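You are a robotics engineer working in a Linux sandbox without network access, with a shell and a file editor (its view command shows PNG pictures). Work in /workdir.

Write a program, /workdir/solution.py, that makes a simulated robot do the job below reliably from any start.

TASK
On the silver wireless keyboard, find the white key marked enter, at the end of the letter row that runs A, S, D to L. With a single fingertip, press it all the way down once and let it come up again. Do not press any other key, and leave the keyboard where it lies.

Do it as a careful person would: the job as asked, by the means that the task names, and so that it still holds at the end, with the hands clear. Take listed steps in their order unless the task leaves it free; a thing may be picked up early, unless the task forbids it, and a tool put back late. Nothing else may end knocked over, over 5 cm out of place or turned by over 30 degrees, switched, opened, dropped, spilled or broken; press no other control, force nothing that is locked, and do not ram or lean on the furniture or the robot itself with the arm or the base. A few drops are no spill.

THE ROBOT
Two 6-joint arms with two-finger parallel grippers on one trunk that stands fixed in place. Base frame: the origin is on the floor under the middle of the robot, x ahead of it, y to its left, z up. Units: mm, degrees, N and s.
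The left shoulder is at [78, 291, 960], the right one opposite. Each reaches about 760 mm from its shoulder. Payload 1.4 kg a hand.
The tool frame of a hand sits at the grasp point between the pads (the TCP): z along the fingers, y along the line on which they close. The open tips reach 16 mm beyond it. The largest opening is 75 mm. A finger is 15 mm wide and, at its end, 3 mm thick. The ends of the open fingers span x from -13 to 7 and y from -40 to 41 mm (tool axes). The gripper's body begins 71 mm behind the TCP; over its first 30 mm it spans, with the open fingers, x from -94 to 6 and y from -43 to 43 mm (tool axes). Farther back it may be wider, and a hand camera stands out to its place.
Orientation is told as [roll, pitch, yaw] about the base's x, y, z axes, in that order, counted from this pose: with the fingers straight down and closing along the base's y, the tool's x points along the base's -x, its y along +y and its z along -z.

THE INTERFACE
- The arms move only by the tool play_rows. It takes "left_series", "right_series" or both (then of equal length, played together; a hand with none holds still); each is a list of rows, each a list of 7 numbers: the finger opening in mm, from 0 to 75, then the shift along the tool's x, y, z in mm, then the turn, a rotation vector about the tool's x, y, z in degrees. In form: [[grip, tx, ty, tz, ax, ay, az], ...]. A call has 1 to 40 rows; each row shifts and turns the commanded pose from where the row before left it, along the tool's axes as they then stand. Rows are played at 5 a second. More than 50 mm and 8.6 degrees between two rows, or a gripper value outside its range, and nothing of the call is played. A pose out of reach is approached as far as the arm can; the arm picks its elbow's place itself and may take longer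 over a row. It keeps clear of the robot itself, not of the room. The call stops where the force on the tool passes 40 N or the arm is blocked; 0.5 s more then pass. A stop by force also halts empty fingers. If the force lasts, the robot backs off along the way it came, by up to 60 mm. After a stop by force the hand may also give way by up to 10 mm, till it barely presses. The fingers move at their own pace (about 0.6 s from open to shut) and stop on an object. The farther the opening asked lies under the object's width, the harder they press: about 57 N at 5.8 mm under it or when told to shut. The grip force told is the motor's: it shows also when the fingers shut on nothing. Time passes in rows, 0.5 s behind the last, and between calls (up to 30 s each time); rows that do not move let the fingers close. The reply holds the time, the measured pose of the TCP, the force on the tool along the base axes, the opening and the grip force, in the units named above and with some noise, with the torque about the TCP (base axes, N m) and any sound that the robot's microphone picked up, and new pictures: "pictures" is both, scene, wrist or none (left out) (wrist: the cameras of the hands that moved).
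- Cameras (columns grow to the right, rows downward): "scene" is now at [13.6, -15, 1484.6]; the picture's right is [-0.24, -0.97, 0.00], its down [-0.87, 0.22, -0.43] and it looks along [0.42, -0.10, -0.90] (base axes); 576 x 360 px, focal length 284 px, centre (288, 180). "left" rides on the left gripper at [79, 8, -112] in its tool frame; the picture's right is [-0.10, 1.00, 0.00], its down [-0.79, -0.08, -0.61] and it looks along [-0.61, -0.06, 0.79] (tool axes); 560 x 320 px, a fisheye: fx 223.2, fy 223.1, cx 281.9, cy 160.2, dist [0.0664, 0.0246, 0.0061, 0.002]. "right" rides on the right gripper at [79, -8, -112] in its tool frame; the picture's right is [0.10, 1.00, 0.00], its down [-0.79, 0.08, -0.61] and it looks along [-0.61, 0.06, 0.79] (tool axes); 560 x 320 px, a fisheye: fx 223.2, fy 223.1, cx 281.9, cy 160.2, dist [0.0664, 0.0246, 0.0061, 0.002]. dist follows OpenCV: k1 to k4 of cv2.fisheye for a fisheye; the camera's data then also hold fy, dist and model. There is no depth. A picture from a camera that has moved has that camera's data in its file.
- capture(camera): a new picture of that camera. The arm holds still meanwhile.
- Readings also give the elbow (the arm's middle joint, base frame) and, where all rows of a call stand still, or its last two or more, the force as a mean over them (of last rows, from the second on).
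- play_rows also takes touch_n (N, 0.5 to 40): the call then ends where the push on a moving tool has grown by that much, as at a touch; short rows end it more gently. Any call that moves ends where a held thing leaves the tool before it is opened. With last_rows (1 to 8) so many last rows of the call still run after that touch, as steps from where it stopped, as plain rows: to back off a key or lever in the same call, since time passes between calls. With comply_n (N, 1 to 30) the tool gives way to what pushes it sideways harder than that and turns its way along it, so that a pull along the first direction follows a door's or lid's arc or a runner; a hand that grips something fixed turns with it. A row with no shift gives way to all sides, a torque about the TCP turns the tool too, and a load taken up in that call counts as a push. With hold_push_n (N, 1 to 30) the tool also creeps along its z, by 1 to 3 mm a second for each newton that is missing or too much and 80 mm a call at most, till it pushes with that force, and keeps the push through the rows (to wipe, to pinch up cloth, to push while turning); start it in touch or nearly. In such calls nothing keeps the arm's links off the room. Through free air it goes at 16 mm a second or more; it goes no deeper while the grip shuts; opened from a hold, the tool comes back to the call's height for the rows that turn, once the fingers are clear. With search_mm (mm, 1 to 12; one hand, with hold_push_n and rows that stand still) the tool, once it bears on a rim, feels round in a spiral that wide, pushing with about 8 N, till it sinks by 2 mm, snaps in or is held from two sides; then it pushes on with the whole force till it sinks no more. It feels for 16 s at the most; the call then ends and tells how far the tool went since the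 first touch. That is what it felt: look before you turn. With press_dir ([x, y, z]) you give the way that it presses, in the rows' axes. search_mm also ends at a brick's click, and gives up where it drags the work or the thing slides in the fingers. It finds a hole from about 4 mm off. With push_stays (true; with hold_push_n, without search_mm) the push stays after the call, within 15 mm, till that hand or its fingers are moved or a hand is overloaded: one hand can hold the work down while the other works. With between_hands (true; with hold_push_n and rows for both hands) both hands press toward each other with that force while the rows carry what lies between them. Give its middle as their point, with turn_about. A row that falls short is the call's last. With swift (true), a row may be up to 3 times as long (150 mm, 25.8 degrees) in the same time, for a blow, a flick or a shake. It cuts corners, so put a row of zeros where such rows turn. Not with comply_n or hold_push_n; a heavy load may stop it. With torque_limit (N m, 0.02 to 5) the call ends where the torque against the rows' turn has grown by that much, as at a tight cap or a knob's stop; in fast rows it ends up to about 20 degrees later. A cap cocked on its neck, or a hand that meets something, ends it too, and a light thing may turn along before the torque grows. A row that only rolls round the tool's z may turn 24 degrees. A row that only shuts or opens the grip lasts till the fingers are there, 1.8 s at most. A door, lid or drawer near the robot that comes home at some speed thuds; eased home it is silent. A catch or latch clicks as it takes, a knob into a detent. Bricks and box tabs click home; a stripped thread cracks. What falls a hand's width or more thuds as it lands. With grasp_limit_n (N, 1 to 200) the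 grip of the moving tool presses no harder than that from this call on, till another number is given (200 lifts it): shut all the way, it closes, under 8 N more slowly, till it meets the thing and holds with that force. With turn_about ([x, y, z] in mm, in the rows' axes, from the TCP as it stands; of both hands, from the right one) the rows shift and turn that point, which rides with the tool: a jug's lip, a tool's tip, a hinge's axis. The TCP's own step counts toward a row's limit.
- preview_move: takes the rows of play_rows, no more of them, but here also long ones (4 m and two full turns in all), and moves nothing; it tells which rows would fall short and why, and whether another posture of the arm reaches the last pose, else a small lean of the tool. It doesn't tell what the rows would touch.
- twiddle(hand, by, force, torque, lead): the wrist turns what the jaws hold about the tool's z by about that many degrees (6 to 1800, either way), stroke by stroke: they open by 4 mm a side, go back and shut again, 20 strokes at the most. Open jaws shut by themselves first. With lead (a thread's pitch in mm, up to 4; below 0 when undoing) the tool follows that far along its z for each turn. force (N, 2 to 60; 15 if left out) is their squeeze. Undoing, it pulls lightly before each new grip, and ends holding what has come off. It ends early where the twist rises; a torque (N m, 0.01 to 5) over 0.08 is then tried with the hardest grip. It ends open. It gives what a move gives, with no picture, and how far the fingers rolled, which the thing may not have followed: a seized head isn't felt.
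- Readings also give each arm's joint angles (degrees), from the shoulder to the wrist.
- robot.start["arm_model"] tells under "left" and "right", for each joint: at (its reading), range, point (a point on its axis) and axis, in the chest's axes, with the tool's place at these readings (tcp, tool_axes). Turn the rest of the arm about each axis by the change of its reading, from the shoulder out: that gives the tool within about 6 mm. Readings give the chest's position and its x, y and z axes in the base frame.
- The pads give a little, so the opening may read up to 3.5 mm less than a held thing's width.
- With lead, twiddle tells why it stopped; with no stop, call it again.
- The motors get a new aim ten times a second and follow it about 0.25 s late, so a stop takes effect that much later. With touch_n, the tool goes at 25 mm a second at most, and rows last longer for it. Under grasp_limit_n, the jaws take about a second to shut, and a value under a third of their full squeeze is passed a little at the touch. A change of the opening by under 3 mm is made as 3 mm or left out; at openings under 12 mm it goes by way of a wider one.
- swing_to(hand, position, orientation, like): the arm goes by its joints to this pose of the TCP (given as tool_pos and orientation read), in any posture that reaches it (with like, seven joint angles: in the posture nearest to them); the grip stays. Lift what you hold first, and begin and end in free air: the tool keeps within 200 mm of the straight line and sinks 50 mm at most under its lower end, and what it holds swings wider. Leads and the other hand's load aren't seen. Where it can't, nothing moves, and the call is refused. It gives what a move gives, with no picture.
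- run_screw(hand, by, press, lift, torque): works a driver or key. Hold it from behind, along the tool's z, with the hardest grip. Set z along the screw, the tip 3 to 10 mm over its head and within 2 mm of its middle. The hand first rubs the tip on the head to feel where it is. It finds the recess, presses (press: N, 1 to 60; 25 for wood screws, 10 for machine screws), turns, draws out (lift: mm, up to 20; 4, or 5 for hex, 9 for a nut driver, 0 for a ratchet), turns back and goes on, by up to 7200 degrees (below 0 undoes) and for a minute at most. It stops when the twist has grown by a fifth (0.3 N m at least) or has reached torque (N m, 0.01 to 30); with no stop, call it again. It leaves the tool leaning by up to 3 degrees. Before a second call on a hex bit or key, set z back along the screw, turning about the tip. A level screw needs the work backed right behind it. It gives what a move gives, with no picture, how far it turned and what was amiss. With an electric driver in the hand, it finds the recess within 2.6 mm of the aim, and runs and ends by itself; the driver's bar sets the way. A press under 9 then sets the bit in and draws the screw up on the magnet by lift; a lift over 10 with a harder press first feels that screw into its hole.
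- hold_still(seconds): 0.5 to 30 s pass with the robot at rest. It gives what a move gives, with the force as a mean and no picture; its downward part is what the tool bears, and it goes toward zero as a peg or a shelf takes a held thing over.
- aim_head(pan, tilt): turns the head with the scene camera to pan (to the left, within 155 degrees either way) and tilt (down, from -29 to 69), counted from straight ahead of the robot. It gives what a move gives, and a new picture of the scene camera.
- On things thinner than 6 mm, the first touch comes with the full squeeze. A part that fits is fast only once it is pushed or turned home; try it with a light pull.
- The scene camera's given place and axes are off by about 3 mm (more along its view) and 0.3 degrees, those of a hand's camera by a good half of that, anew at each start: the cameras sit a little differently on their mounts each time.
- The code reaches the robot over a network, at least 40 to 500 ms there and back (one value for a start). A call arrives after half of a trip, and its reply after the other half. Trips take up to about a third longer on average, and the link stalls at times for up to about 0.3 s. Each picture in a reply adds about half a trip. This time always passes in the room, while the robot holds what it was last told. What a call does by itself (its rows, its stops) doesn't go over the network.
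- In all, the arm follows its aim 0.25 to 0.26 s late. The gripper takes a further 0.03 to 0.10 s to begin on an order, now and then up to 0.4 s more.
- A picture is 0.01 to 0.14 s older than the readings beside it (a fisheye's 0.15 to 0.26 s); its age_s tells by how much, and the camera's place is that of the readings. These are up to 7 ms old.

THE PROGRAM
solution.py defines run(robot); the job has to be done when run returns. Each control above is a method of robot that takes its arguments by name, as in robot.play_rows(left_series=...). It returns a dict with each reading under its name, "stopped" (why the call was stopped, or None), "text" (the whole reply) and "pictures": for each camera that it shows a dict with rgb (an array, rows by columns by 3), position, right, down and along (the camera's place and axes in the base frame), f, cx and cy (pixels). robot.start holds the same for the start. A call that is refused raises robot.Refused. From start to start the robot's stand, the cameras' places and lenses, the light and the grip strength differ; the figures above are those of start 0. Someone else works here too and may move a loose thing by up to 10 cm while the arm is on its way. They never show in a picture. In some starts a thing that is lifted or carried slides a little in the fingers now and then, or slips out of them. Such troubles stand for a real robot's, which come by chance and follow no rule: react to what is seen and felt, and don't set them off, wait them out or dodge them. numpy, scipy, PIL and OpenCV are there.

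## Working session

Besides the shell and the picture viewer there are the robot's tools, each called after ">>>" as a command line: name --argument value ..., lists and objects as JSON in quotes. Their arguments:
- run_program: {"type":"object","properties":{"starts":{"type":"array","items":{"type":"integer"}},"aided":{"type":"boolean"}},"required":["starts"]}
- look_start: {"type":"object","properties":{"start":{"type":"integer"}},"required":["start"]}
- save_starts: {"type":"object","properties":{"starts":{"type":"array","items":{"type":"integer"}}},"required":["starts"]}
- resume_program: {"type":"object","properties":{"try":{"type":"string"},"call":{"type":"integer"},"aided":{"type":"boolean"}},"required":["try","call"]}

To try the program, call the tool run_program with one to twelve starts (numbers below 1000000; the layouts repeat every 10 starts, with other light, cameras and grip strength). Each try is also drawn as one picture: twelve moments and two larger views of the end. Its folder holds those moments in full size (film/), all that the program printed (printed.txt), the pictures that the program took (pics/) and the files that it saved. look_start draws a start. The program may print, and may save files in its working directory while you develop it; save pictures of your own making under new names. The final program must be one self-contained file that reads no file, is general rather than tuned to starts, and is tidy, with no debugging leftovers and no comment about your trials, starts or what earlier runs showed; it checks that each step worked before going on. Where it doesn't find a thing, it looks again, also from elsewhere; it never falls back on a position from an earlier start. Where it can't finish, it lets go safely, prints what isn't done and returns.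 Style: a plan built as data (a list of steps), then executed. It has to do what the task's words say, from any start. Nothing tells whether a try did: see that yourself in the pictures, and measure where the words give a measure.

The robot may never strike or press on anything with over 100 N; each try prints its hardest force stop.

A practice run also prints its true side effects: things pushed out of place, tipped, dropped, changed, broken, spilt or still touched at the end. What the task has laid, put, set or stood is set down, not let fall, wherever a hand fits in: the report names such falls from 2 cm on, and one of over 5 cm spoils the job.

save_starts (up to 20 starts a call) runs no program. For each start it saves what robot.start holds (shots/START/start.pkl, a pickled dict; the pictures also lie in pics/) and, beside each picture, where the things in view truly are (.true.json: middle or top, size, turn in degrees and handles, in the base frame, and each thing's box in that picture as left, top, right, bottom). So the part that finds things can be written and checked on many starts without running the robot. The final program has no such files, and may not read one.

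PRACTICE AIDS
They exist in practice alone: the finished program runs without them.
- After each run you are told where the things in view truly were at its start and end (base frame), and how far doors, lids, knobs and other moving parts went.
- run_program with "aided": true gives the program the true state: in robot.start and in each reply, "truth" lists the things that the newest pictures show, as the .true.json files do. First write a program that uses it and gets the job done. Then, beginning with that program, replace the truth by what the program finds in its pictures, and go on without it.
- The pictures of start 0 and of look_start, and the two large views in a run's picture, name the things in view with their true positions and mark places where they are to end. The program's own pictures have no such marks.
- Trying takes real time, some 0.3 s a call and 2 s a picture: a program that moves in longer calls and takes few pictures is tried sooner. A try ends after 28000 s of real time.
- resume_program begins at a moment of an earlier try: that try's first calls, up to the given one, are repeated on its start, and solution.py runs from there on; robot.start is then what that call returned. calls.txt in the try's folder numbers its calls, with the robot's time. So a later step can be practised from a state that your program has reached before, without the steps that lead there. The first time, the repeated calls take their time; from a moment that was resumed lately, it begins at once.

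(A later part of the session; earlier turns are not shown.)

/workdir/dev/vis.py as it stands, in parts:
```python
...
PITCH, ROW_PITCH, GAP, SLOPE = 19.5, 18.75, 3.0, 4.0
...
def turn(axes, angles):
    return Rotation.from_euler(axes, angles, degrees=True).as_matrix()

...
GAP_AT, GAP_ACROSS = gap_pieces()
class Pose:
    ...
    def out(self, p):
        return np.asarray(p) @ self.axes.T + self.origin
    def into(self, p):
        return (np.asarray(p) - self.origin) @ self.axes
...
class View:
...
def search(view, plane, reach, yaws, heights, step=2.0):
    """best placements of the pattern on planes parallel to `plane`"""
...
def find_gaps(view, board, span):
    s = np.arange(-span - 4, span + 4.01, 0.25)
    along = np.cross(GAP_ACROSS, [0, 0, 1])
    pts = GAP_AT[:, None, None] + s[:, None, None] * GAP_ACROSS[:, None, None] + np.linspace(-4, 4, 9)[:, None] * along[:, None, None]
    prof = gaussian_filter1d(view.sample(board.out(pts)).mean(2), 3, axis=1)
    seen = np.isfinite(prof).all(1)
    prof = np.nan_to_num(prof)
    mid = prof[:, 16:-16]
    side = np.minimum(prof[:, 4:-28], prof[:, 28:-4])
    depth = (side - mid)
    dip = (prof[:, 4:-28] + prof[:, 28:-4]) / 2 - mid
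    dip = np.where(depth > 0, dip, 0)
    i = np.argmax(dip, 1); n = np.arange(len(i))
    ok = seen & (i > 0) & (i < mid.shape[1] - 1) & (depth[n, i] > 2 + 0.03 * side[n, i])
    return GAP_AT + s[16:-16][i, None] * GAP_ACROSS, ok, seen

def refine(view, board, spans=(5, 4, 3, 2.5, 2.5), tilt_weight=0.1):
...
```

View /workdir/m1.png

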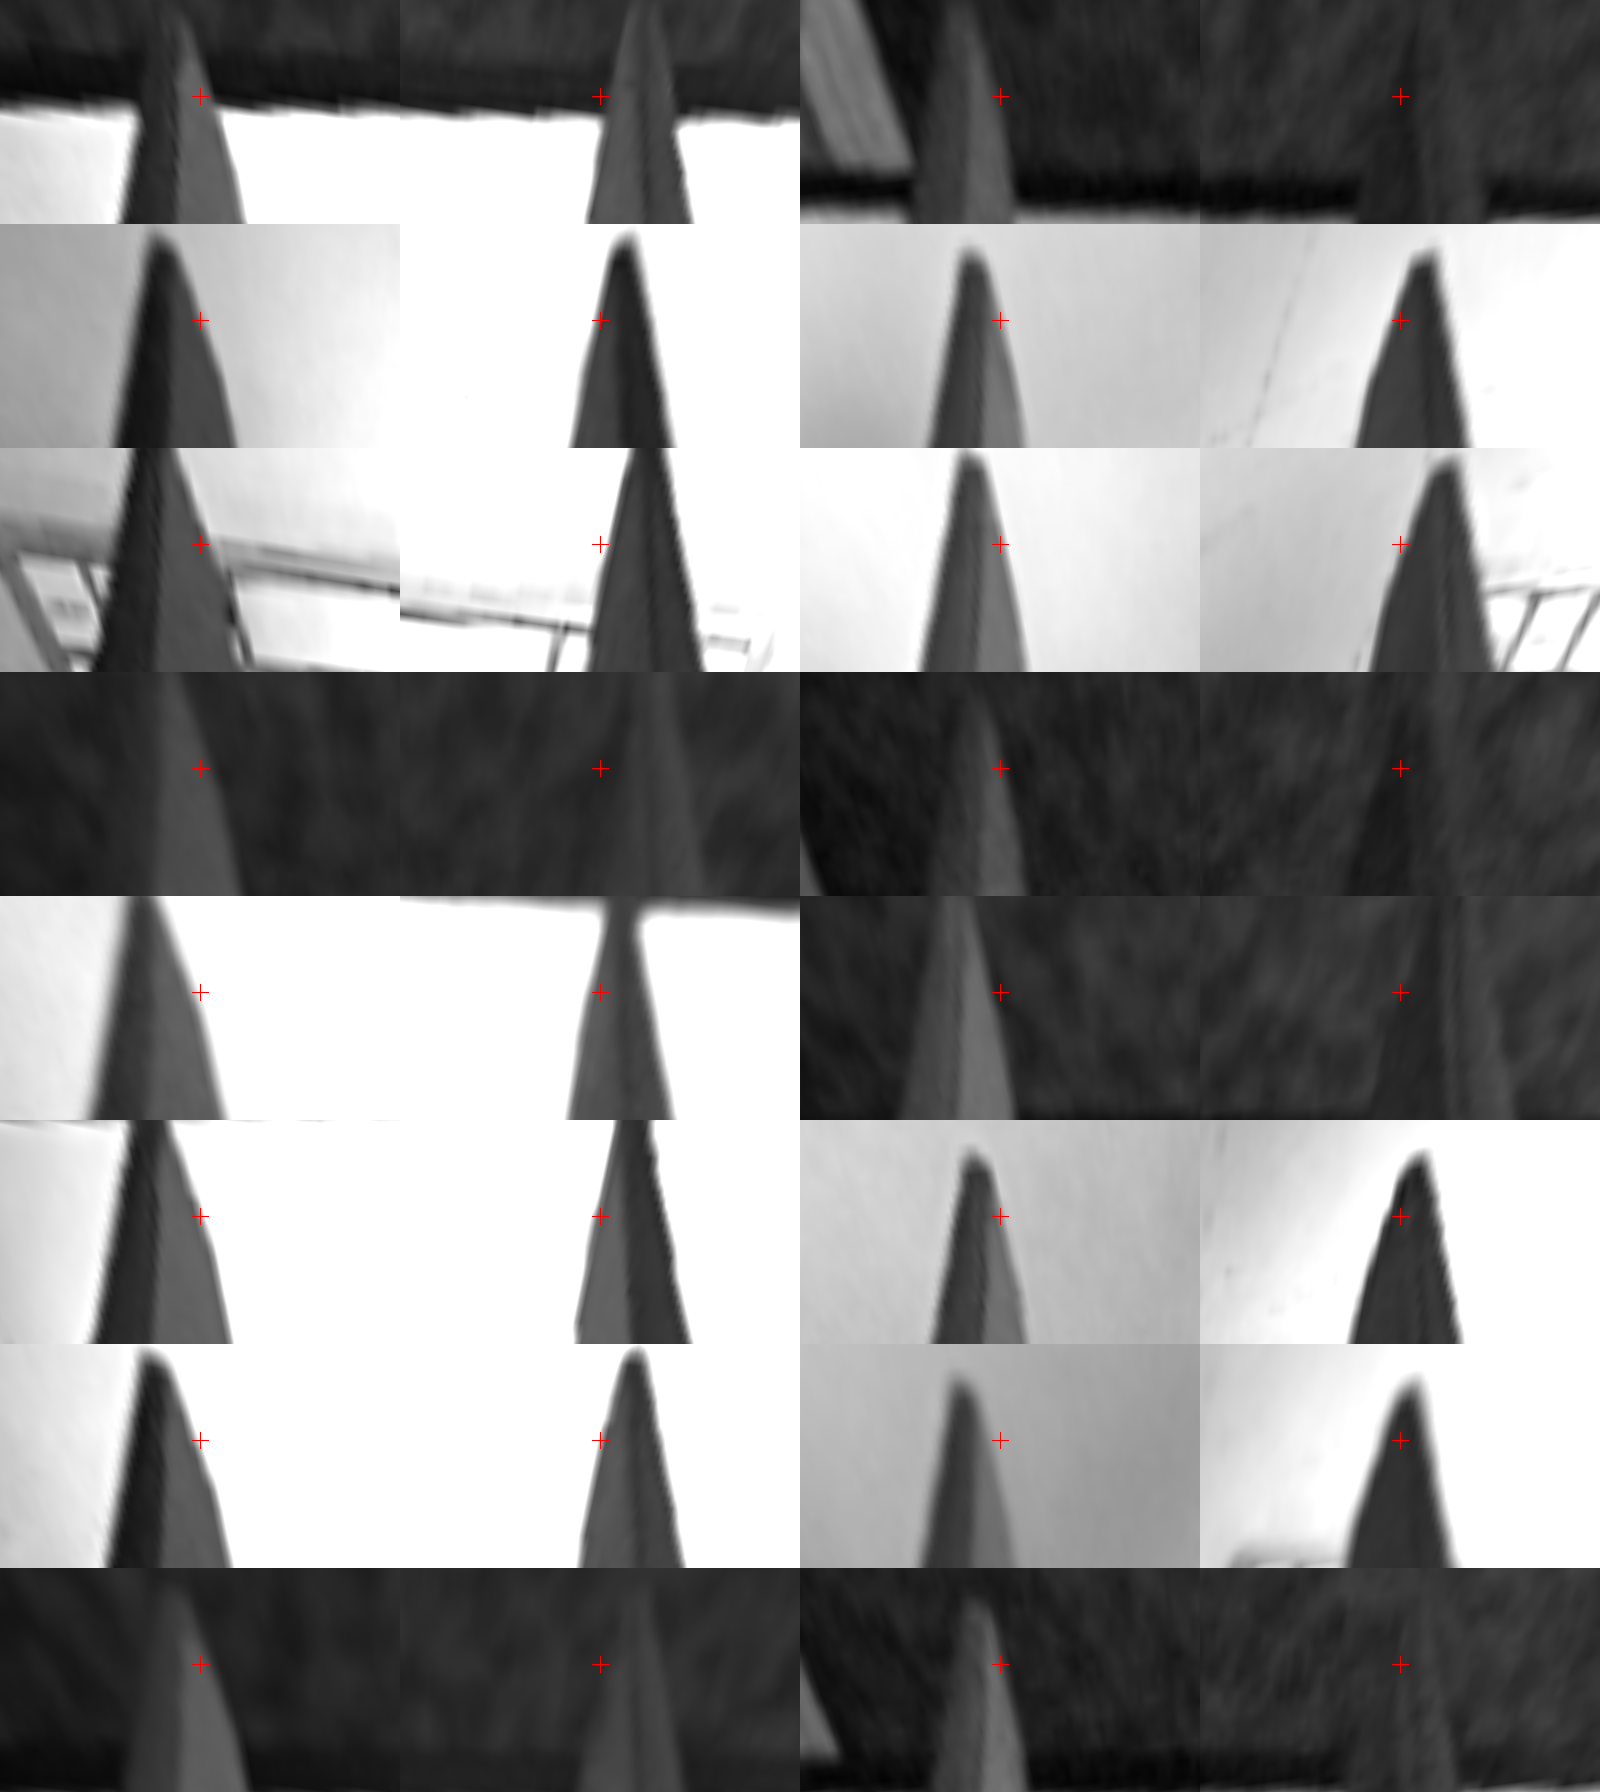

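```bash
cd /workdir; python3 - <<'EOF'
s=open('dev/vis.py').read()
s=s.replace("""    return GAP_AT + s[16:-16][i, None] * GAP_ACROSS, ok, seen""","""    j = np.clip(i, 1, mid.shape[1] - 2)
    a, b, c = dip[n, j - 1], dip[n, j], dip[n, j + 1]
    off = s[16:-16][j] + 0.25 * np.clip((c - a) / (2 * (2 * b - a - c) + 1e-6), -.5, .5)
    return GAP_AT + off[:, None] * GAP_ACROSS, ok, seen""")
open('dev/vis.py','w').write(s)
EOF
cat > dev/base.py <<'EOF'
import pickle
np.set_printoptions(precision=1,suppress=True,linewidth=220)
R0=np.diag([-1.,1,-1])
def rpy2R(o): return Rotation.from_euler('xyz',o,degrees=True).as_matrix()@R0
FLAT=turn('z',-90)@turn('x',SLOPE)
TIP=np.array([4,-39.5,16])
LOG=[]
class Arm:
    def __init__(s,robot,h):
        s.r=robot;s.h=h;s.p=np.array(robot.start[h+'_tool_pos']);s.R=rpy2R(robot.start[h+'_orientation'])
    def go(s,p,R=None,grip=75,step=30,tag='',still=1,**kw):
        p=np.array(p,float); R=s.R if R is None else R
        rv=Rotation.from_matrix(s.R.T@R).as_rotvec(degrees=True)
        n=int(max(1,np.ceil(np.linalg.norm(p-s.p)/step),np.ceil(np.linalg.norm(rv)/7)))
        rows=[];Q=s.R
        for i in range(n):
            rows.append([grip,*(Q.T@(p-s.p)/n),*(rv/n)]);Q=Q@Rotation.from_rotvec(rv/n,degrees=True).as_matrix()
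        rows+=[[grip,0,0,0,0,0,0]]*still
        r=s.r.play_rows(**{s.h+'_series':[[float(v) for v in x] for x in rows]},**kw)
        s.p,s.R=p,R
        return s.note(r,tag)
    def note(s,r,tag):
        s.last=r; LOG.append((tag,r)); s.tag=tag
        return r
    def tool(s): return Pose(s.last[s.h+'_tool_pos'],rpy2R(s.last[s.h+'_orientation']))
    def see(s,board,wide=False):
        r=s.last
        v=View(r['pictures'][s.h])
        if wide:
            board=search(v,board,(60,0),np.arange(-10,11,2.5),np.arange(-30,31,5))[0][1]
        board,n,m,e=refine(v,board)
        tip=board.into(s.tool().out(TIP))
        keys=[(t['name'],t['now'],t['centre']) for t in r.get('truth',[]) if t['name']=='enter key' or abs(t['now'])>0.01]
        print(s.tag,'t',r['t'],'tip',tip,'cmd',s.p,'read-cmd',s.tool().origin-s.p,'board',board.origin,n,m,round(e,2),'F',r[s.h+'_wrist_force'],r[s.h+'_joint angles'],r['stopped'],keys,[l for l in r['text'].split('\n') if 'sound' in l or 'heard' in l])
        return board,tip
def setup(robot,tilt=40):
    key=np.array([t for t in robot.start['truth'] if t['name']=='enter key'][0]['handles'][0])
    L,A=Arm(robot,'left'),Arm(robot,'right')
    L.go([300,330,1000],rpy2R([0,0,0]))
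    R=turn('y',-tilt)@rpy2R([0,0,-85])
    A.go([400,-150,970],rpy2R([0,0,-40]))
    A.go(key-R@TIP+[0,0,130],R)
    A.go(key-R@TIP+[0,0,70],R,tag='h70',pictures='wrist')
    board,tip=A.see(Pose(key,FLAT),True)
    for h in (45,28,18,12,8):
        A.go(A.p+FLAT@([0,0,h]-tip),step=8,tag=f'h{h}',pictures='wrist')
        board,tip=A.see(board)
    return A,board,tip
EOF
cat > dev/e2.py <<'EOF'
def run(robot):
    A,board,tip=setup(robot)
    n=FLAT[:,2]
    for i in range(16):
        A.go(A.p-n*(2 if i<3 or i>10 else 1),tag=f'dn{i}',pictures='wrist',still=2)
        board,tip=A.see(board)
    for i in range(8):
        A.go(A.p+n*5,tag=f'up{i}',pictures='wrist',still=2)
        board,tip=A.see(board)
    A.go(A.p+n*30,pictures='wrist'); board,tip=A.see(board)
    for h in (18,12,8):
        A.go(A.p+FLAT@([0,0,h]-tip),step=8,tag=f'h{h}',pictures='wrist')
        board,tip=A.see(board)
    d=A.R.T@n
    rows=[[75,*map(float,-d*3),0,0,0]]*10+[[75,*map(float,d*20),0,0,0]]*2
    r=robot.play_rows(right_series=rows,touch_n=4,last_rows=2,pictures='wrist'); A.note(r,'tap'); print(r['text']); print({k:v for k,v in r.items() if k not in('text','pictures','truth')})
    board,tip=A.see(board)
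    pickle.dump(LOG,open('log.pkl','wb'))
EOF
cat dev/vis.py dev/base.py dev/e2.py > solution.py
```

```text
(no output)
```

>>> run_program --starts '[0]' --aided true

```text
start 0: the program ran to its end; ended at 59 s after 38 calls; force stops 0; side effects: none; picture: runs/004_start0/film.png
truly, at the start (base frame, mm): enter key middle [577.0, -15.0, 749.0], slid to -0.0 (shut 0.0, open 2.0); alt key middle [539.0, 193.0, 746.0], slid to -0.0 (shut 0.0, open 2.0); space key middle [539.0, 100.0, 746.0], slid to -0.0 (shut 0.0, open 2.0); control key middle [539.0, 222.0, 746.0], slid to -0.0 (shut 0.0, open 2.0); letter c key middle [558.0, 144.0, 748.0], slid to -0.0 (shut 0.0, open 2.0); letter x key middle [558.0, 163.0, 748.0], slid to -0.0 (shut 0.0, open 2.0); letter v key middle [558.0, 124.0, 748.0], slid to -0.0 (shut 0.0, open 2.0); letter z key middle [558.0, 183.0, 748.0], slid to -0.0 (shut 0.0, open 2.0); letter b key middle [558.0, 105.0, 748.0], slid to -0.0 (shut 0.0, open 2.0); shift key middle [558.0, 214.0, 748.0], slid to -0.0 (shut 0.0, open 2.0); letter n key middle [558.0, 85.0, 748.0], slid to -0.0 (shut 0.0, open 2.0); letter m key middle [558.0, 66.0, 748.0], slid to -0.0 (shut 0.0, open 2.0); letter d key middle [577.0, 154.0, 749.0], slid to -0.0 (shut 0.0, open 2.0); letter f key middle [577.0, 134.0, 749.0], slid to -0.0 (shut 0.0, open 2.0); letter s key middle [577.0, 173.0, 749.0], slid to -0.0 (shut 0.0, open 2.0); letter g key middle [577.0, 115.0, 749.0], slid to -0.0 (shut 0.0, open 2.0)
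truly, at the end (base frame, mm): enter key middle [580.0, -13.0, 749.0], slid to -0.0 (shut 0.0, open 2.0); close bracket key middle [598.0, -20.0, 750.0], slid to -0.0 (shut 0.0, open 2.0); backspace key middle [617.0, -15.0, 752.0], slid to -0.0 (shut 0.0, open 2.0); open bracket key middle [598.0, 4.0, 750.0], slid to -0.0 (shut 0.0, open 2.0); up arrow key middle [561.0, -18.0, 748.0], slid to -0.0 (shut 0.0, open 2.0); equals key middle [617.0, 14.0, 752.0], slid to -0.0 (shut 0.0, open 2.0); delete key middle [633.0, -25.0, 753.0], slid to -0.0 (shut 0.0, open 2.0); print key middle [632.0, -6.0, 753.0], slid to -0.0 (shut 0.0, open 2.0); semicolon key middle [579.0, 18.0, 749.0], slid to -0.0 (shut 0.0, open 2.0); letter p key middle [598.0, 23.0, 750.0], slid to -0.0 (shut 0.0, open 2.0); slash key middle [561.0, 8.0, 748.0], slid to -0.0 (shut 0.0, open 2.0); function eleven key middle [632.0, 14.0, 753.0], slid to -0.0 (shut 0.0, open 2.0); dash key middle [617.0, 33.0, 752.0], slid to -0.0 (shut 0.0, open 2.0); forward arrow key middle [543.0, -26.0, 746.0], slid to -0.0 (shut 0.0, open 2.0); down arrow key middle [542.0, -6.0, 746.0], slid to -0.0 (shut 0.0, open 2.0); full stop key middle [561.0, 28.0, 748.0], slid to -0.0 (shut 0.0, open 2.0)
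truly, parts that move: enter key slides from 0 (shut) to 2 (open) mm: -0 at the start, -0 to 1.6 on the way, -0 at the end; alt key slides from 0 (shut) to 2 (open) mm: -0 at the start, -0 to -0 on the way, -0 at the end; space key slides from 0 (shut) to 2 (open) mm: -0 at the start, -0 to -0 on the way, -0 at the end; control key slides from 0 (shut) to 2 (open) mm: -0 at the start, -0 to -0 on the way, -0 at the end; letter c key slides from 0 (shut) to 2 (open) mm: -0 at the start, -0 to -0 on the way, -0 at the end; letter x key slides from 0 (shut) to 2 (open) mm: -0 at the start, -0 to -0 on the way, -0 at the end; letter v key slides from 0 (shut) to 2 (open) mm: -0 at the start, -0 to -0 on the way, -0 at the end; letter z key slides from 0 (shut) to 2 (open) mm: -0 at the start, -0 to -0 on the way, -0 at the end
, 108.9, 109.4] None [('enter key', -0.0, [580.0, -13.0, 749.0])] []
h12 t 55.4 tip [-3.2  3.7 17.6] cmd [595.   -1.4 809.2] read-cmd [2.8 1.7 8.5] board [576.5  -1.4 761.7] 62 62 0.05 F [-0.2, 0.0, 1.4] [30.5, 53.5, 0.0, 76.4, 13.7, 108.9, 109.4] None [('enter key', -0.0, [580.0, -13.0, 749.0])] []
h8 t 56.8 tip [-0.5 -0.7  7.9] cmd [592.   -4.6 799.3] read-cmd [2.4 1.8 8.2] board [576.1  -2.  761.9] 58 58 0.06 F [1.2, 0.9, 2.2] [30.5, 53.7, 0.0, 78.6, 11.3, 108.9, 109.4] None [('enter key', -0.0, [580.0, -13.0, 749.0])] []
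t: 58.9
left_tool_pos: [301.9, 331.8, 998.8]
left_orientation: [0.5, 0.0, 0.1]
left_wrist_force: [1.0, -0.7, -0.1]
left_wrist_torque: [0.0, -0.01, 0.02]
left_opening: 74.9
left_finger_force: 0.1
left_joint angles: [-6.0, 3.4, 0.0, 96.8, 79.7, 90.5, -5.9]
left_elbow: [94.9, 303.9, 1224.0]
right_tool_pos: [585.8, -7.7, 831.3]
right_orientation: [38.6, -3.8, -86.2]
right_wrist_force: [-1.4, -1.1, -3.5]
right_wrist_torque: [0.01, -0.13, -0.01]
right_opening: 74.9
right_finger_force: 0.1
right_joint angles: [30.5, 49.9, 0.0, 78.6, 17.2, 109.0, 109.5]
right_elbow: [251.0, -187.0, 1130.1]
right joints allow a turn about the tool's z of: [0.0, -230.0]
a touch in row 2; it went on from row 11
chest position: [0.1, -0.0, 959.9]
chest axes: [[1.0, 0.0, 0.0], [0.0, 1.0, 0.0], [0.0, 0.0, 1.0]]
head pan, tilt: [-14.0, 64.4]
{'stopped': None, 't': 58.9, 'left_tool_pos': [301.9, 331.8, 998.8], 'left_orientation': [0.5, 0.0, 0.1], 'left_wrist_force': [1.0, -0.7, -0.1], 'left_wrist_torque': [0.0, -0.01, 0.02], 'left_opening': 74.9, 'left_finger_force': 0.1, 'left_joint angles': [-6.0, 3.4, 0.0, 96.8, 79.7, 90.5, -5.9], 'left_elbow': [94.9, 303.9, 1224.0], 'right_tool_pos': [585.8, -7.7, 831.3], 'right_orientation': [38.6, -3.8, -86.2], 'right_wrist_force': [-1.4, -1.1, -3.5], 'right_wrist_torque': [0.01, -0.13, -0.01], 'right_opening': 74.9, 'right_finger_force': 0.1, 'right_joint angles': [30.5, 49.9, 0.0, 78.6, 17.2, 109.0, 109.5], 'right_elbow': [251.0, -187.0, 1130.1], "right joints allow a turn about the tool's z of": [0.0, -230.0], 'a touch in row 2; it went on from row 11': '', 'chest position': [0.1, -0.0, 959.9], 'chest axes': [[1.0, 0.0, 0.0], [0.0, 1.0, 0.0], [0.0, 0.0, 1.0]], 'head pan, tilt': [-14.0, 64.4]}
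tap t 58.9 tip [ 5.9 -9.7 29.2] cmd [592.   -4.6 799.3] read-cmd [-6.2 -3.1 32. ] board [577.7  -0.  766.4] 54 54 0.05 F [-1.4, -1.1, -3.5] [30.5, 49.9, 0.0, 78.6, 17.2, 109.0, 109.5] None [('enter key', -0.0, [580.0, -13.0, 749.0])] []
```

```bash
cd /workdir; grep -E '^(h|dn|up|tap)' runs/004_start0/printed.txt | sed 's/enter key//; s/None//'; P=runs/004_start0/pics; ls $P | grep right.png | tr '\n' ' '; python3 -c "
import cv2, numpy as np
ims=[cv2.resize(cv2.imread(f'$P/{i:03d}_right.png')[60:170,160:300],None,fx=4,fy=4,interpolation=cv2.INTER_CUBIC) for i in (9,12,14,16,19,25)]
cv2.imwrite('m1.png',np.vstack([np.hstack(ims[:3]),np.hstack(ims[3:])]))"
```

```text
h70 t 8.3 tip [ 9.6 10.  68.6] cmd [597.1 -15.5 858.8] read-cmd [ 1.5  1.7 10.4] board [576.4  -0.9 762.4] 48 48 0.05 F [0.1, 0.5, 2.2] [29.1, 47.1, 0.0, 75.7, 20.3, 107.9, 107.9]  [('', -0.0, [577.0, -15.0, 749.0])] []
h45 t 10.2 tip [ 1.   0.9 44.1] cmd [588.8  -5.9 834.6] read-cmd [1.3 1.6 9.1] board [574.4  -0.6 762. ] 55 55 0.06 F [0.8, 0.3, 1.8] [30.5, 48.9, 0.0, 78.5, 16.2, 108.7, 109.1]  [('', -0.0, [577.0, -15.0, 749.0])] []
h28 t 11.9 tip [ 0.6  0.6 27.7] cmd [589.1  -4.9 818.5] read-cmd [1.8 0.9 9. ] board [573.6  -1.4 762.1] 56 56 0.08 F [1.5, 1.1, 1.6] [30.5, 50.7, 0.0, 79.1, 13.7, 108.7, 109.1]  [('', -0.0, [577.0, -15.0, 749.0])] []
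h18 t 13.3 tip [ 0.3  0.1 17.7] cmd [589.1  -4.3 808.8] read-cmd [1.7 0.6 8.8] board [572.9  -1.9 762.2] 58 58 0.05 F [-0.7, -1.8, 0.8] [30.5, 51.8, 0.0, 79.6, 12.2, 108.7, 109.1]  [('', -0.0, [577.0, -15.0, 749.0])] []
h12 t 14.6 tip [-0.1 -0.4 12.1] cmd [589.4  -4.  803.1] read-cmd [1.3 0.9 8.9] board [572.6  -2.  762.2] 58 58 0.06 F [0.9, -0.9, 1.5] [30.5, 52.5, 0.0, 79.6, 11.5, 108.7, 109.1]  [('', -0.0, [577.0, -15.0, 749.0])] []
h8 t 15.9 tip [ 0.6 -1.7  5.3] cmd [590.1  -4.1 799.1] read-cmd [0.1 0.2 5.6] board [572.2  -2.5 762. ] 58 58 0.06 F [-2.9, -1.0, 1.9] [30.5, 53.3, 0.0, 79.7, 11.1, 108.7, 109.1]  [('', -0.0, [577.0, -15.0, 749.0])] []
dn0 t 17.3 tip [ 0.1 -1.1  3. ] cmd [590.2  -4.1 797.1] read-cmd [0.5 0.4 5.6] board [572.   -2.8 762.1] 58 58 0.06 F [-2.0, -1.1, 1.0] [30.5, 53.6, 0.0, 79.7, 10.8, 108.7, 109.1]  [('', -0.0, [577.0, -15.0, 749.0])] []
dn1 t 18.8 tip [ 0.6 -1.5  1.4] cmd [590.4  -4.1 795.1] read-cmd [0.4 0.  6. ] board [572.2  -2.9 762.2] 57 58 0.06 F [-2.8, -2.4, 2.3] [30.5, 53.8, 0.0, 79.7, 10.6, 108.7, 109.1]  [('', 0.5, [577.0, -15.0, 748.0])] []
dn2 t 20.2 tip [-0.4 -0.7  1.8] cmd [590.5  -4.1 793.1] read-cmd [0.7 1.2 8.3] board [572.1  -2.6 761.8] 59 60 0.06 F [-1.8, -0.6, 2.9] [30.5, 53.9, 0.0, 79.7, 10.3, 108.8, 109.2]  [('', 0.0, [577.0, -15.0, 749.0])] []
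dn3 t 21.6 tip [-0.5 -0.6  1.6] cmd [590.6  -4.1 792.1] read-cmd [0.8 0.9 9. ] board [572.2  -2.9 761.8] 59 60 0.06 F [-0.8, -1.5, 2.9] [30.5, 53.9, 0.0, 79.7, 10.2, 108.7, 109.1]  [('', 0.2, [577.0, -15.0, 749.0])] []
dn4 t 23.1 tip [-0.4 -0.3  0.6] cmd [590.7  -4.1 791.1] read-cmd [1.  0.8 9.1] board [572.1  -3.  761.8] 59 60 0.08 F [-2.9, -2.7, 2.0] [30.5, 54.0, 0.0, 79.7, 10.0, 108.8, 109.1]  [('', 1.1, [577.0, -15.0, 748.0])] ['heard: click']
dn5 t 24.6 tip [-0.6 -0.7  0.1] cmd [590.7  -4.1 790.1] read-cmd [0.7 1.  9.6] board [572.1  -3.  761.8] 59 60 0.09 F [-2.4, -1.5, 2.5] [30.5, 54.1, 0.0, 79.7, 10.0, 108.8, 109.1]  [('', 1.6, [577.0, -15.0, 747.0])] []
dn6 t 26.0 tip [-0.6 -0.7  0.1] cmd [590.8  -4.1 789.1] read-cmd [ 0.6  1.  10.5] board [572.1  -3.  761.7] 59 60 0.09 F [-3.5, -1.9, 3.7] [30.5, 54.1, 0.0, 79.7, 10.0, 108.8, 109.1]  [('', 1.6, [577.0, -15.0, 747.0])] []
dn7 t 27.5 tip [-0.4  0.4 -0.1] cmd [590.9  -4.1 788.1] read-cmd [ 1.1  1.5 11.4] board [571.7  -2.4 761.6] 59 60 0.1 F [-2.8, -1.9, 2.8] [30.5, 54.2, 0.0, 79.7, 9.7, 108.8, 109.2]  [('', 1.6, [577.0, -15.0, 747.0])] ['heard: click']
dn8 t 28.9 tip [-0.6  0.4  0. ] cmd [590.9  -4.1 787.1] read-cmd [ 1.1  1.6 12.4] board [571.7  -2.4 761.5] 59 60 0.08 F [-4.2, -3.2, 3.5] [30.6, 54.2, 0.0, 79.7, 9.7, 108.8, 109.2]  [('', 1.6, [577.0, -15.0, 747.0])] []
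dn9 t 30.4 tip [-0.6  0.5 -0.1] cmd [591.   -4.1 786.1] read-cmd [ 1.3  1.3 13.3] board [572.   -2.7 761.5] 59 60 0.07 F [-3.2, -2.1, 4.1] [30.5, 54.2, 0.0, 79.7, 9.7, 108.8, 109.2]  [('', 1.6, [577.0, -15.0, 747.0])] []
dn10 t 31.8 tip [-0.5  0.5 -0. ] cmd [591.1  -4.1 785.1] read-cmd [ 1.1  1.5 14.2] board [571.9  -2.5 761.3] 59 60 0.08 F [-4.0, -3.1, 4.7] [30.5, 54.2, 0.0, 79.7, 9.6, 108.8, 109.2]  [('', 1.6, [577.0, -15.0, 747.0])] []
dn11 t 33.3 tip [-1.5  1.1 -0.2] cmd [591.2  -4.1 783.1] read-cmd [ 2.   1.9 16. ] board [572.4  -2.9 761.1] 60 61 0.06 F [-3.9, -3.0, 4.6] [30.5, 54.4, 0.0, 79.6, 9.2, 108.8, 109.2]  [('', 1.6, [577.0, -15.0, 747.0])] ['heard: click']
dn12 t 34.8 tip [-1.5  1.1 -0. ] cmd [591.4  -4.1 781.1] read-cmd [ 1.9  1.8 17.9] board [572.6  -3.  760.8] 60 61 0.07 F [-6.2, -3.0, 4.8] [30.5, 54.4, 0.0, 79.6, 9.2, 108.8, 109.2]  [('', 1.6, [577.0, -14.0, 747.0])] []
dn13 t 36.2 tip [-1.6  1.1 -0.1] cmd [591.5  -4.1 779.1] read-cmd [ 2.1  1.9 19.8] board [572.9  -3.  760.8] 61 62 0.06 F [-5.9, -4.1, 6.0] [30.5, 54.4, 0.0, 79.6, 9.1, 108.8, 109.2]  [('', 1.6, [578.0, -14.0, 747.0])] []
dn14 t 37.6 tip [-2.   1.9  0. ] cmd [591.6  -4.1 777.1] read-cmd [ 3.5  3.  22. ] board [573.9  -2.1 760.6] 62 63 0.08 F [-6.4, -3.4, 5.7] [30.5, 54.6, 0.0, 79.5, 8.6, 108.9, 109.2]  [('', 1.6, [579.0, -14.0, 747.0])] []
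dn15 t 39.1 tip [-2.1  1.8  0.5] cmd [591.8  -4.1 775.1] read-cmd [ 4.   3.2 24.2] board [574.9  -1.9 760.3] 62 63 0.07 F [-6.0, -3.8, 6.1] [30.5, 54.7, 0.0, 79.5, 8.2, 108.9, 109.2]  [('', 1.6, [580.0, -13.0, 747.0])] []
up0 t 40.5 tip [-2.   2.   0.4] cmd [591.4  -4.1 780.1] read-cmd [ 4.4  3.6 19.6] board [574.8  -1.5 760.7] 62 63 0.08 F [-3.8, -2.8, 4.8] [30.6, 54.7, 0.0, 79.5, 8.2, 108.9, 109.2]  [('', 1.6, [580.0, -13.0, 747.0])] []
up1 t 42.0 tip [-2.   2.1  0.1] cmd [591.1  -4.1 785.1] read-cmd [ 4.7  3.5 15.1] board [574.7  -1.6 761.5] 62 63 0.07 F [-2.5, -1.6, 3.7] [30.6, 54.6, 0.0, 79.5, 8.3, 108.9, 109.2]  [('', 1.6, [580.0, -13.0, 747.0])] []
up2 t 43.5 tip [-2.   1.9  0. ] cmd [590.7  -4.1 790.1] read-cmd [ 5.2  3.5 10.6] board [575.   -1.6 762.1] 62 63 0.08 F [-2.6, -2.1, 2.8] [30.5, 54.6, 0.0, 79.4, 8.4, 108.9, 109.2]  [('', 1.6, [580.0, -13.0, 747.0])] []
up3 t 44.9 tip [-2.2  2.3  0.4] cmd [590.4  -4.1 795.1] read-cmd [5.8 3.6 6.3] board [574.9  -1.6 762.4] 62 63 0.08 F [0.0, -0.4, 0.7] [30.5, 54.5, 0.0, 79.4, 8.5, 108.9, 109.3]  [('', 1.6, [580.0, -13.0, 747.0])] []
up4 t 46.3 tip [-1.3  1.1  0.5] cmd [590.   -4.1 800. ] read-cmd [5.2 3.  1.8] board [574.8  -1.3 762.9] 61 62 0.08 F [3.1, 1.0, -0.8] [30.6, 54.4, 0.0, 79.4, 9.0, 108.9, 109.4]  [('', 1.5, [580.0, -13.0, 747.0])] ['heard: click']
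up5 t 47.7 tip [ 0.3 -2.2  0.9] cmd [589.7  -4.1 805. ] read-cmd [ 2.9  1.7 -3.2] board [575.   -1.1 763.3] 57 58 0.07 F [1.0, 0.8, -1.9] [30.6, 54.1, 0.0, 79.4, 10.2, 108.9, 109.5]  [('', 0.9, [580.0, -13.0, 748.0])] []
up6 t 49.2 tip [ 1.9 -4.9  2.9] cmd [589.3  -4.1 810. ] read-cmd [ 1.   0.6 -6.6] board [575.2  -0.7 763.5] 57 58 0.05 F [5.0, 2.1, -0.5] [30.6, 53.6, 0.0, 79.3, 11.4, 108.9, 109.5]  [('', -0.0, [580.0, -13.0, 749.0])] []
up7 t 50.6 tip [ 3.  -6.8  6.6] cmd [589.   -4.1 815. ] read-cmd [-0.4 -0.5 -8.2] board [575.4  -0.6 763.6] 55 56 0.04 F [4.9, 2.4, -2.5] [30.6, 53.0, 0.0, 79.4, 12.4, 108.9, 109.5]  [('', -0.0, [580.0, -13.0, 749.0])] []
h18 t 53.7 tip [-3.1  5.1 34.8] cmd [598.5   1.7 832.3] read-cmd [-0.3 -0.9  2.8] board [577.2  -0.2 762. ] 58 58 0.05 F [-5.4, -3.4, 0.1] [30.5, 52.0, 0.0, 74.6, 17.4, 108.9, 109.4]  [('', -0.0, [580.0, -13.0, 749.0])] []
h12 t 55.4 tip [-3.2  3.7 17.6] cmd [595.   -1.4 809.2] read-cmd [2.8 1.7 8.5] board [576.5  -1.4 761.7] 62 62 0.05 F [-0.2, 0.0, 1.4] [30.5, 53.5, 0.0, 76.4, 13.7, 108.9, 109.4]  [('', -0.0, [580.0, -13.0, 749.0])] []
h8 t 56.8 tip [-0.5 -0.7  7.9] cmd [592.   -4.6 799.3] read-cmd [2.4 1.8 8.2] board [576.1  -2.  761.9] 58 58 0.06 F [1.2, 0.9, 2.2] [30.5, 53.7, 0.0, 78.6, 11.3, 108.9, 109.4]  [('', -0.0, [580.0, -13.0, 749.0])] []
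head pan, tilt: [-14.0, 64.4]
tap t 58.9 tip [ 5.9 -9.7 29.2] cmd [592.   -4.6 799.3] read-cmd [-6.2 -3.1 32. ] board [577.7  -0.  766.4] 54 54 0.05 F [-1.4, -1.1, -3.5] [30.5, 49.9, 0.0, 78.6, 17.2, 109.0, 109.5]  [('', -0.0, [580.0, -13.0, 749.0])] []
000_right.png 005_right.png 006_right.png 007_right.png 008_right.png 010_right.png 011_right.png 012_right.png 013_right.png 015_right.png 016_right.png 017_right.png 018_right.png 020_right.png 021_right.png 022_right.png 023_right.png 025_right.png 026_right.png 027_right.png 028_right.png 030_right.png 031_right.png 032_right.png 033_right.png 035_right.png 036_right.png 037_right.png 038_right.png 040_right.png 041_right.png 042_right.png 043_right.png 045_right.png 046_right.png 047_right.png [ WARN:0@0.011] global loadsave.cpp:275 findDecoder imread_('runs/004_start0/pics/009_right.png'): can't open/read file: check file path/integrity
Traceback (most recent call last):
  File "<string>", line 3, in <module>
    ims=[cv2.resize(cv2.imread(f'runs/004_start0/pics/{i:03d}_right.png')[60:170,160:300],None,fx=4,fy=4,interpolation=cv2.INTER_CUBIC) for i in (9,12,14,16,19,25)]
                    ~~~~~~~~~~~~~~~~~~~~~~~~~~~~~~~~~~~~~~~~~~~~~~~~~~~~~^^^^^^^^^^^^^^^^
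TypeError: 'NoneType' object is not subscriptable
```

View /workdir/m1.png

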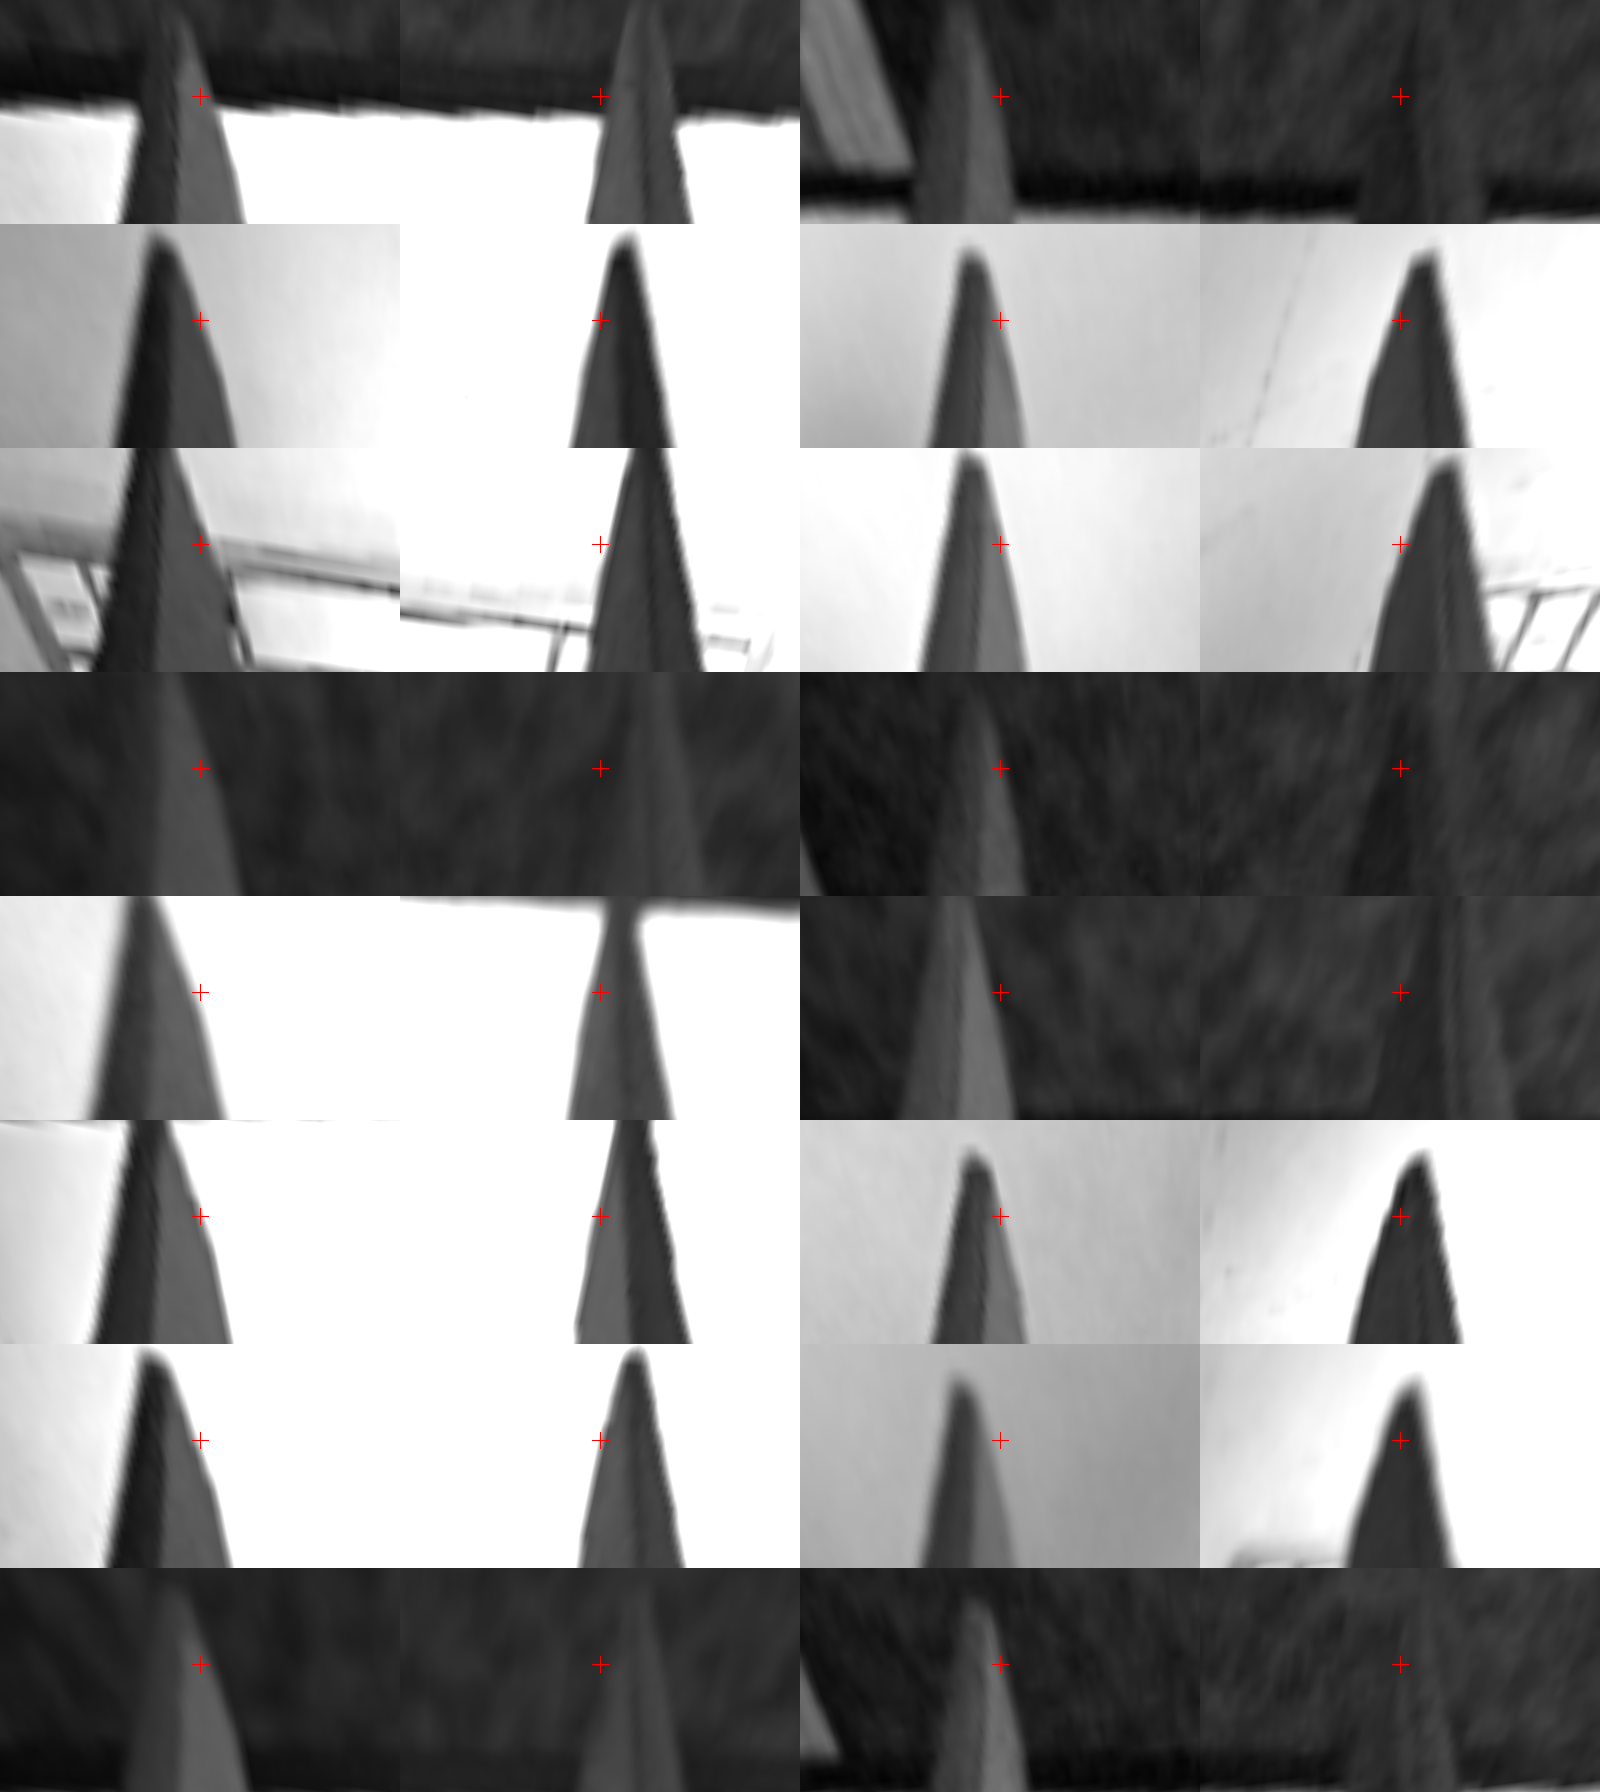

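```bash
cd /workdir; cat >> dev/base.py <<'EOF'
def fk(m,q):
    R=np.eye(3); t=np.zeros(3)
    for a,p,ax,qi in zip(m['at'],m['point'],m['axis'],q):
        r=Rotation.from_rotvec(np.array(ax)*(qi-a),degrees=True).as_matrix()
        t=t+R@(np.array(p)-r@np.array(p)); R=R@r
    return Pose(R@np.array(m['tcp'])+t, R@np.array(m['tool_axes']).T)
def joint_rows(m,q,path):
    P=[fk(m,np.array(q)+[0,s,0,e,w,0,0]) for s,e,w in [(0,0,0)]+path]
    rows=[[75.,*map(float,a.into(b.origin)),*map(float,Rotation.from_matrix(a.axes.T@b.axes).as_rotvec(degrees=True))] for a,b in zip(P,P[1:])]
    return rows,P[0].into(P[-1].origin),P[0].axes.T@P[-1].axes
def jplay(A,path,tag,**kw):
    m=A.r.start['arm_model'][A.h]
    rows,dp,dR=joint_rows(m,A.last[A.h+'_joint angles'],path)
    r=A.r.play_rows(**{A.h+'_series':rows},**kw)
    A.p=A.p+A.R@dp; A.R=A.R@dR
    return A.note(r,tag)
def perdeg(A):
    m=A.r.start['arm_model'][A.h]; q=np.array(A.last[A.h+'_joint angles'])
    return (fk(m,q+[0,1,0,0,0,0,0]).out(TIP)-fk(m,q).out(TIP))@FLAT
EOF
sed -i 's/for h in (45,28,18,12,8):/for h in (45,28,18,10):/' dev/base.py
cat > dev/e3.py <<'EOF'
def run(robot):
    A,board,tip=setup(robot)
    R=A.R.copy()
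    for margin,double in ((-3,0),(-1,0),(1,0),(3,0),(5,0),(8,0),(12,0),(5,1)):
        d=perdeg(A); deg=(tip[2]+margin)/-d[2]
        path=[(deg*k/4,0,0) for k in (1,2,3,4)]+[(deg,0,0)]
        if double: path=path+[(-2,0,0),(-2,0,0),(-2,0,0)]+path
        path+=[(-2,0,0),(-4.5,0,0)]
        jplay(A,path,f'TAP{margin}',pictures='wrist'); print('perdeg',d,A.last.get('heard'))
        board,tip=A.see(board,True)
        for h in (25,16,10):
            d=perdeg(A); aim=np.r_[d[:2]/d[2]*8,h]
            A.go(A.p+FLAT@(aim-tip)-([0,0,12] if h==25 else 0*aim),R,step=8,tag=f'h{h}',pictures='wrist')
            board,tip=A.see(board)
    d=perdeg(A); deg=1/-d[2]
    for i in range(12):
        jplay(A,[(deg*(4 if i<1 else 2),0,0)]*2,f'dn{i}',pictures='wrist'); board,tip=A.see(board)
    jplay(A,[(-3,0,0),(-6,0,0)],f'up',pictures='wrist'); board,tip=A.see(board,True)
    pickle.dump(LOG,open('log.pkl','wb'))
EOF
cat dev/vis.py dev/base.py dev/e3.py > solution.py
```

```text
(no output)
```

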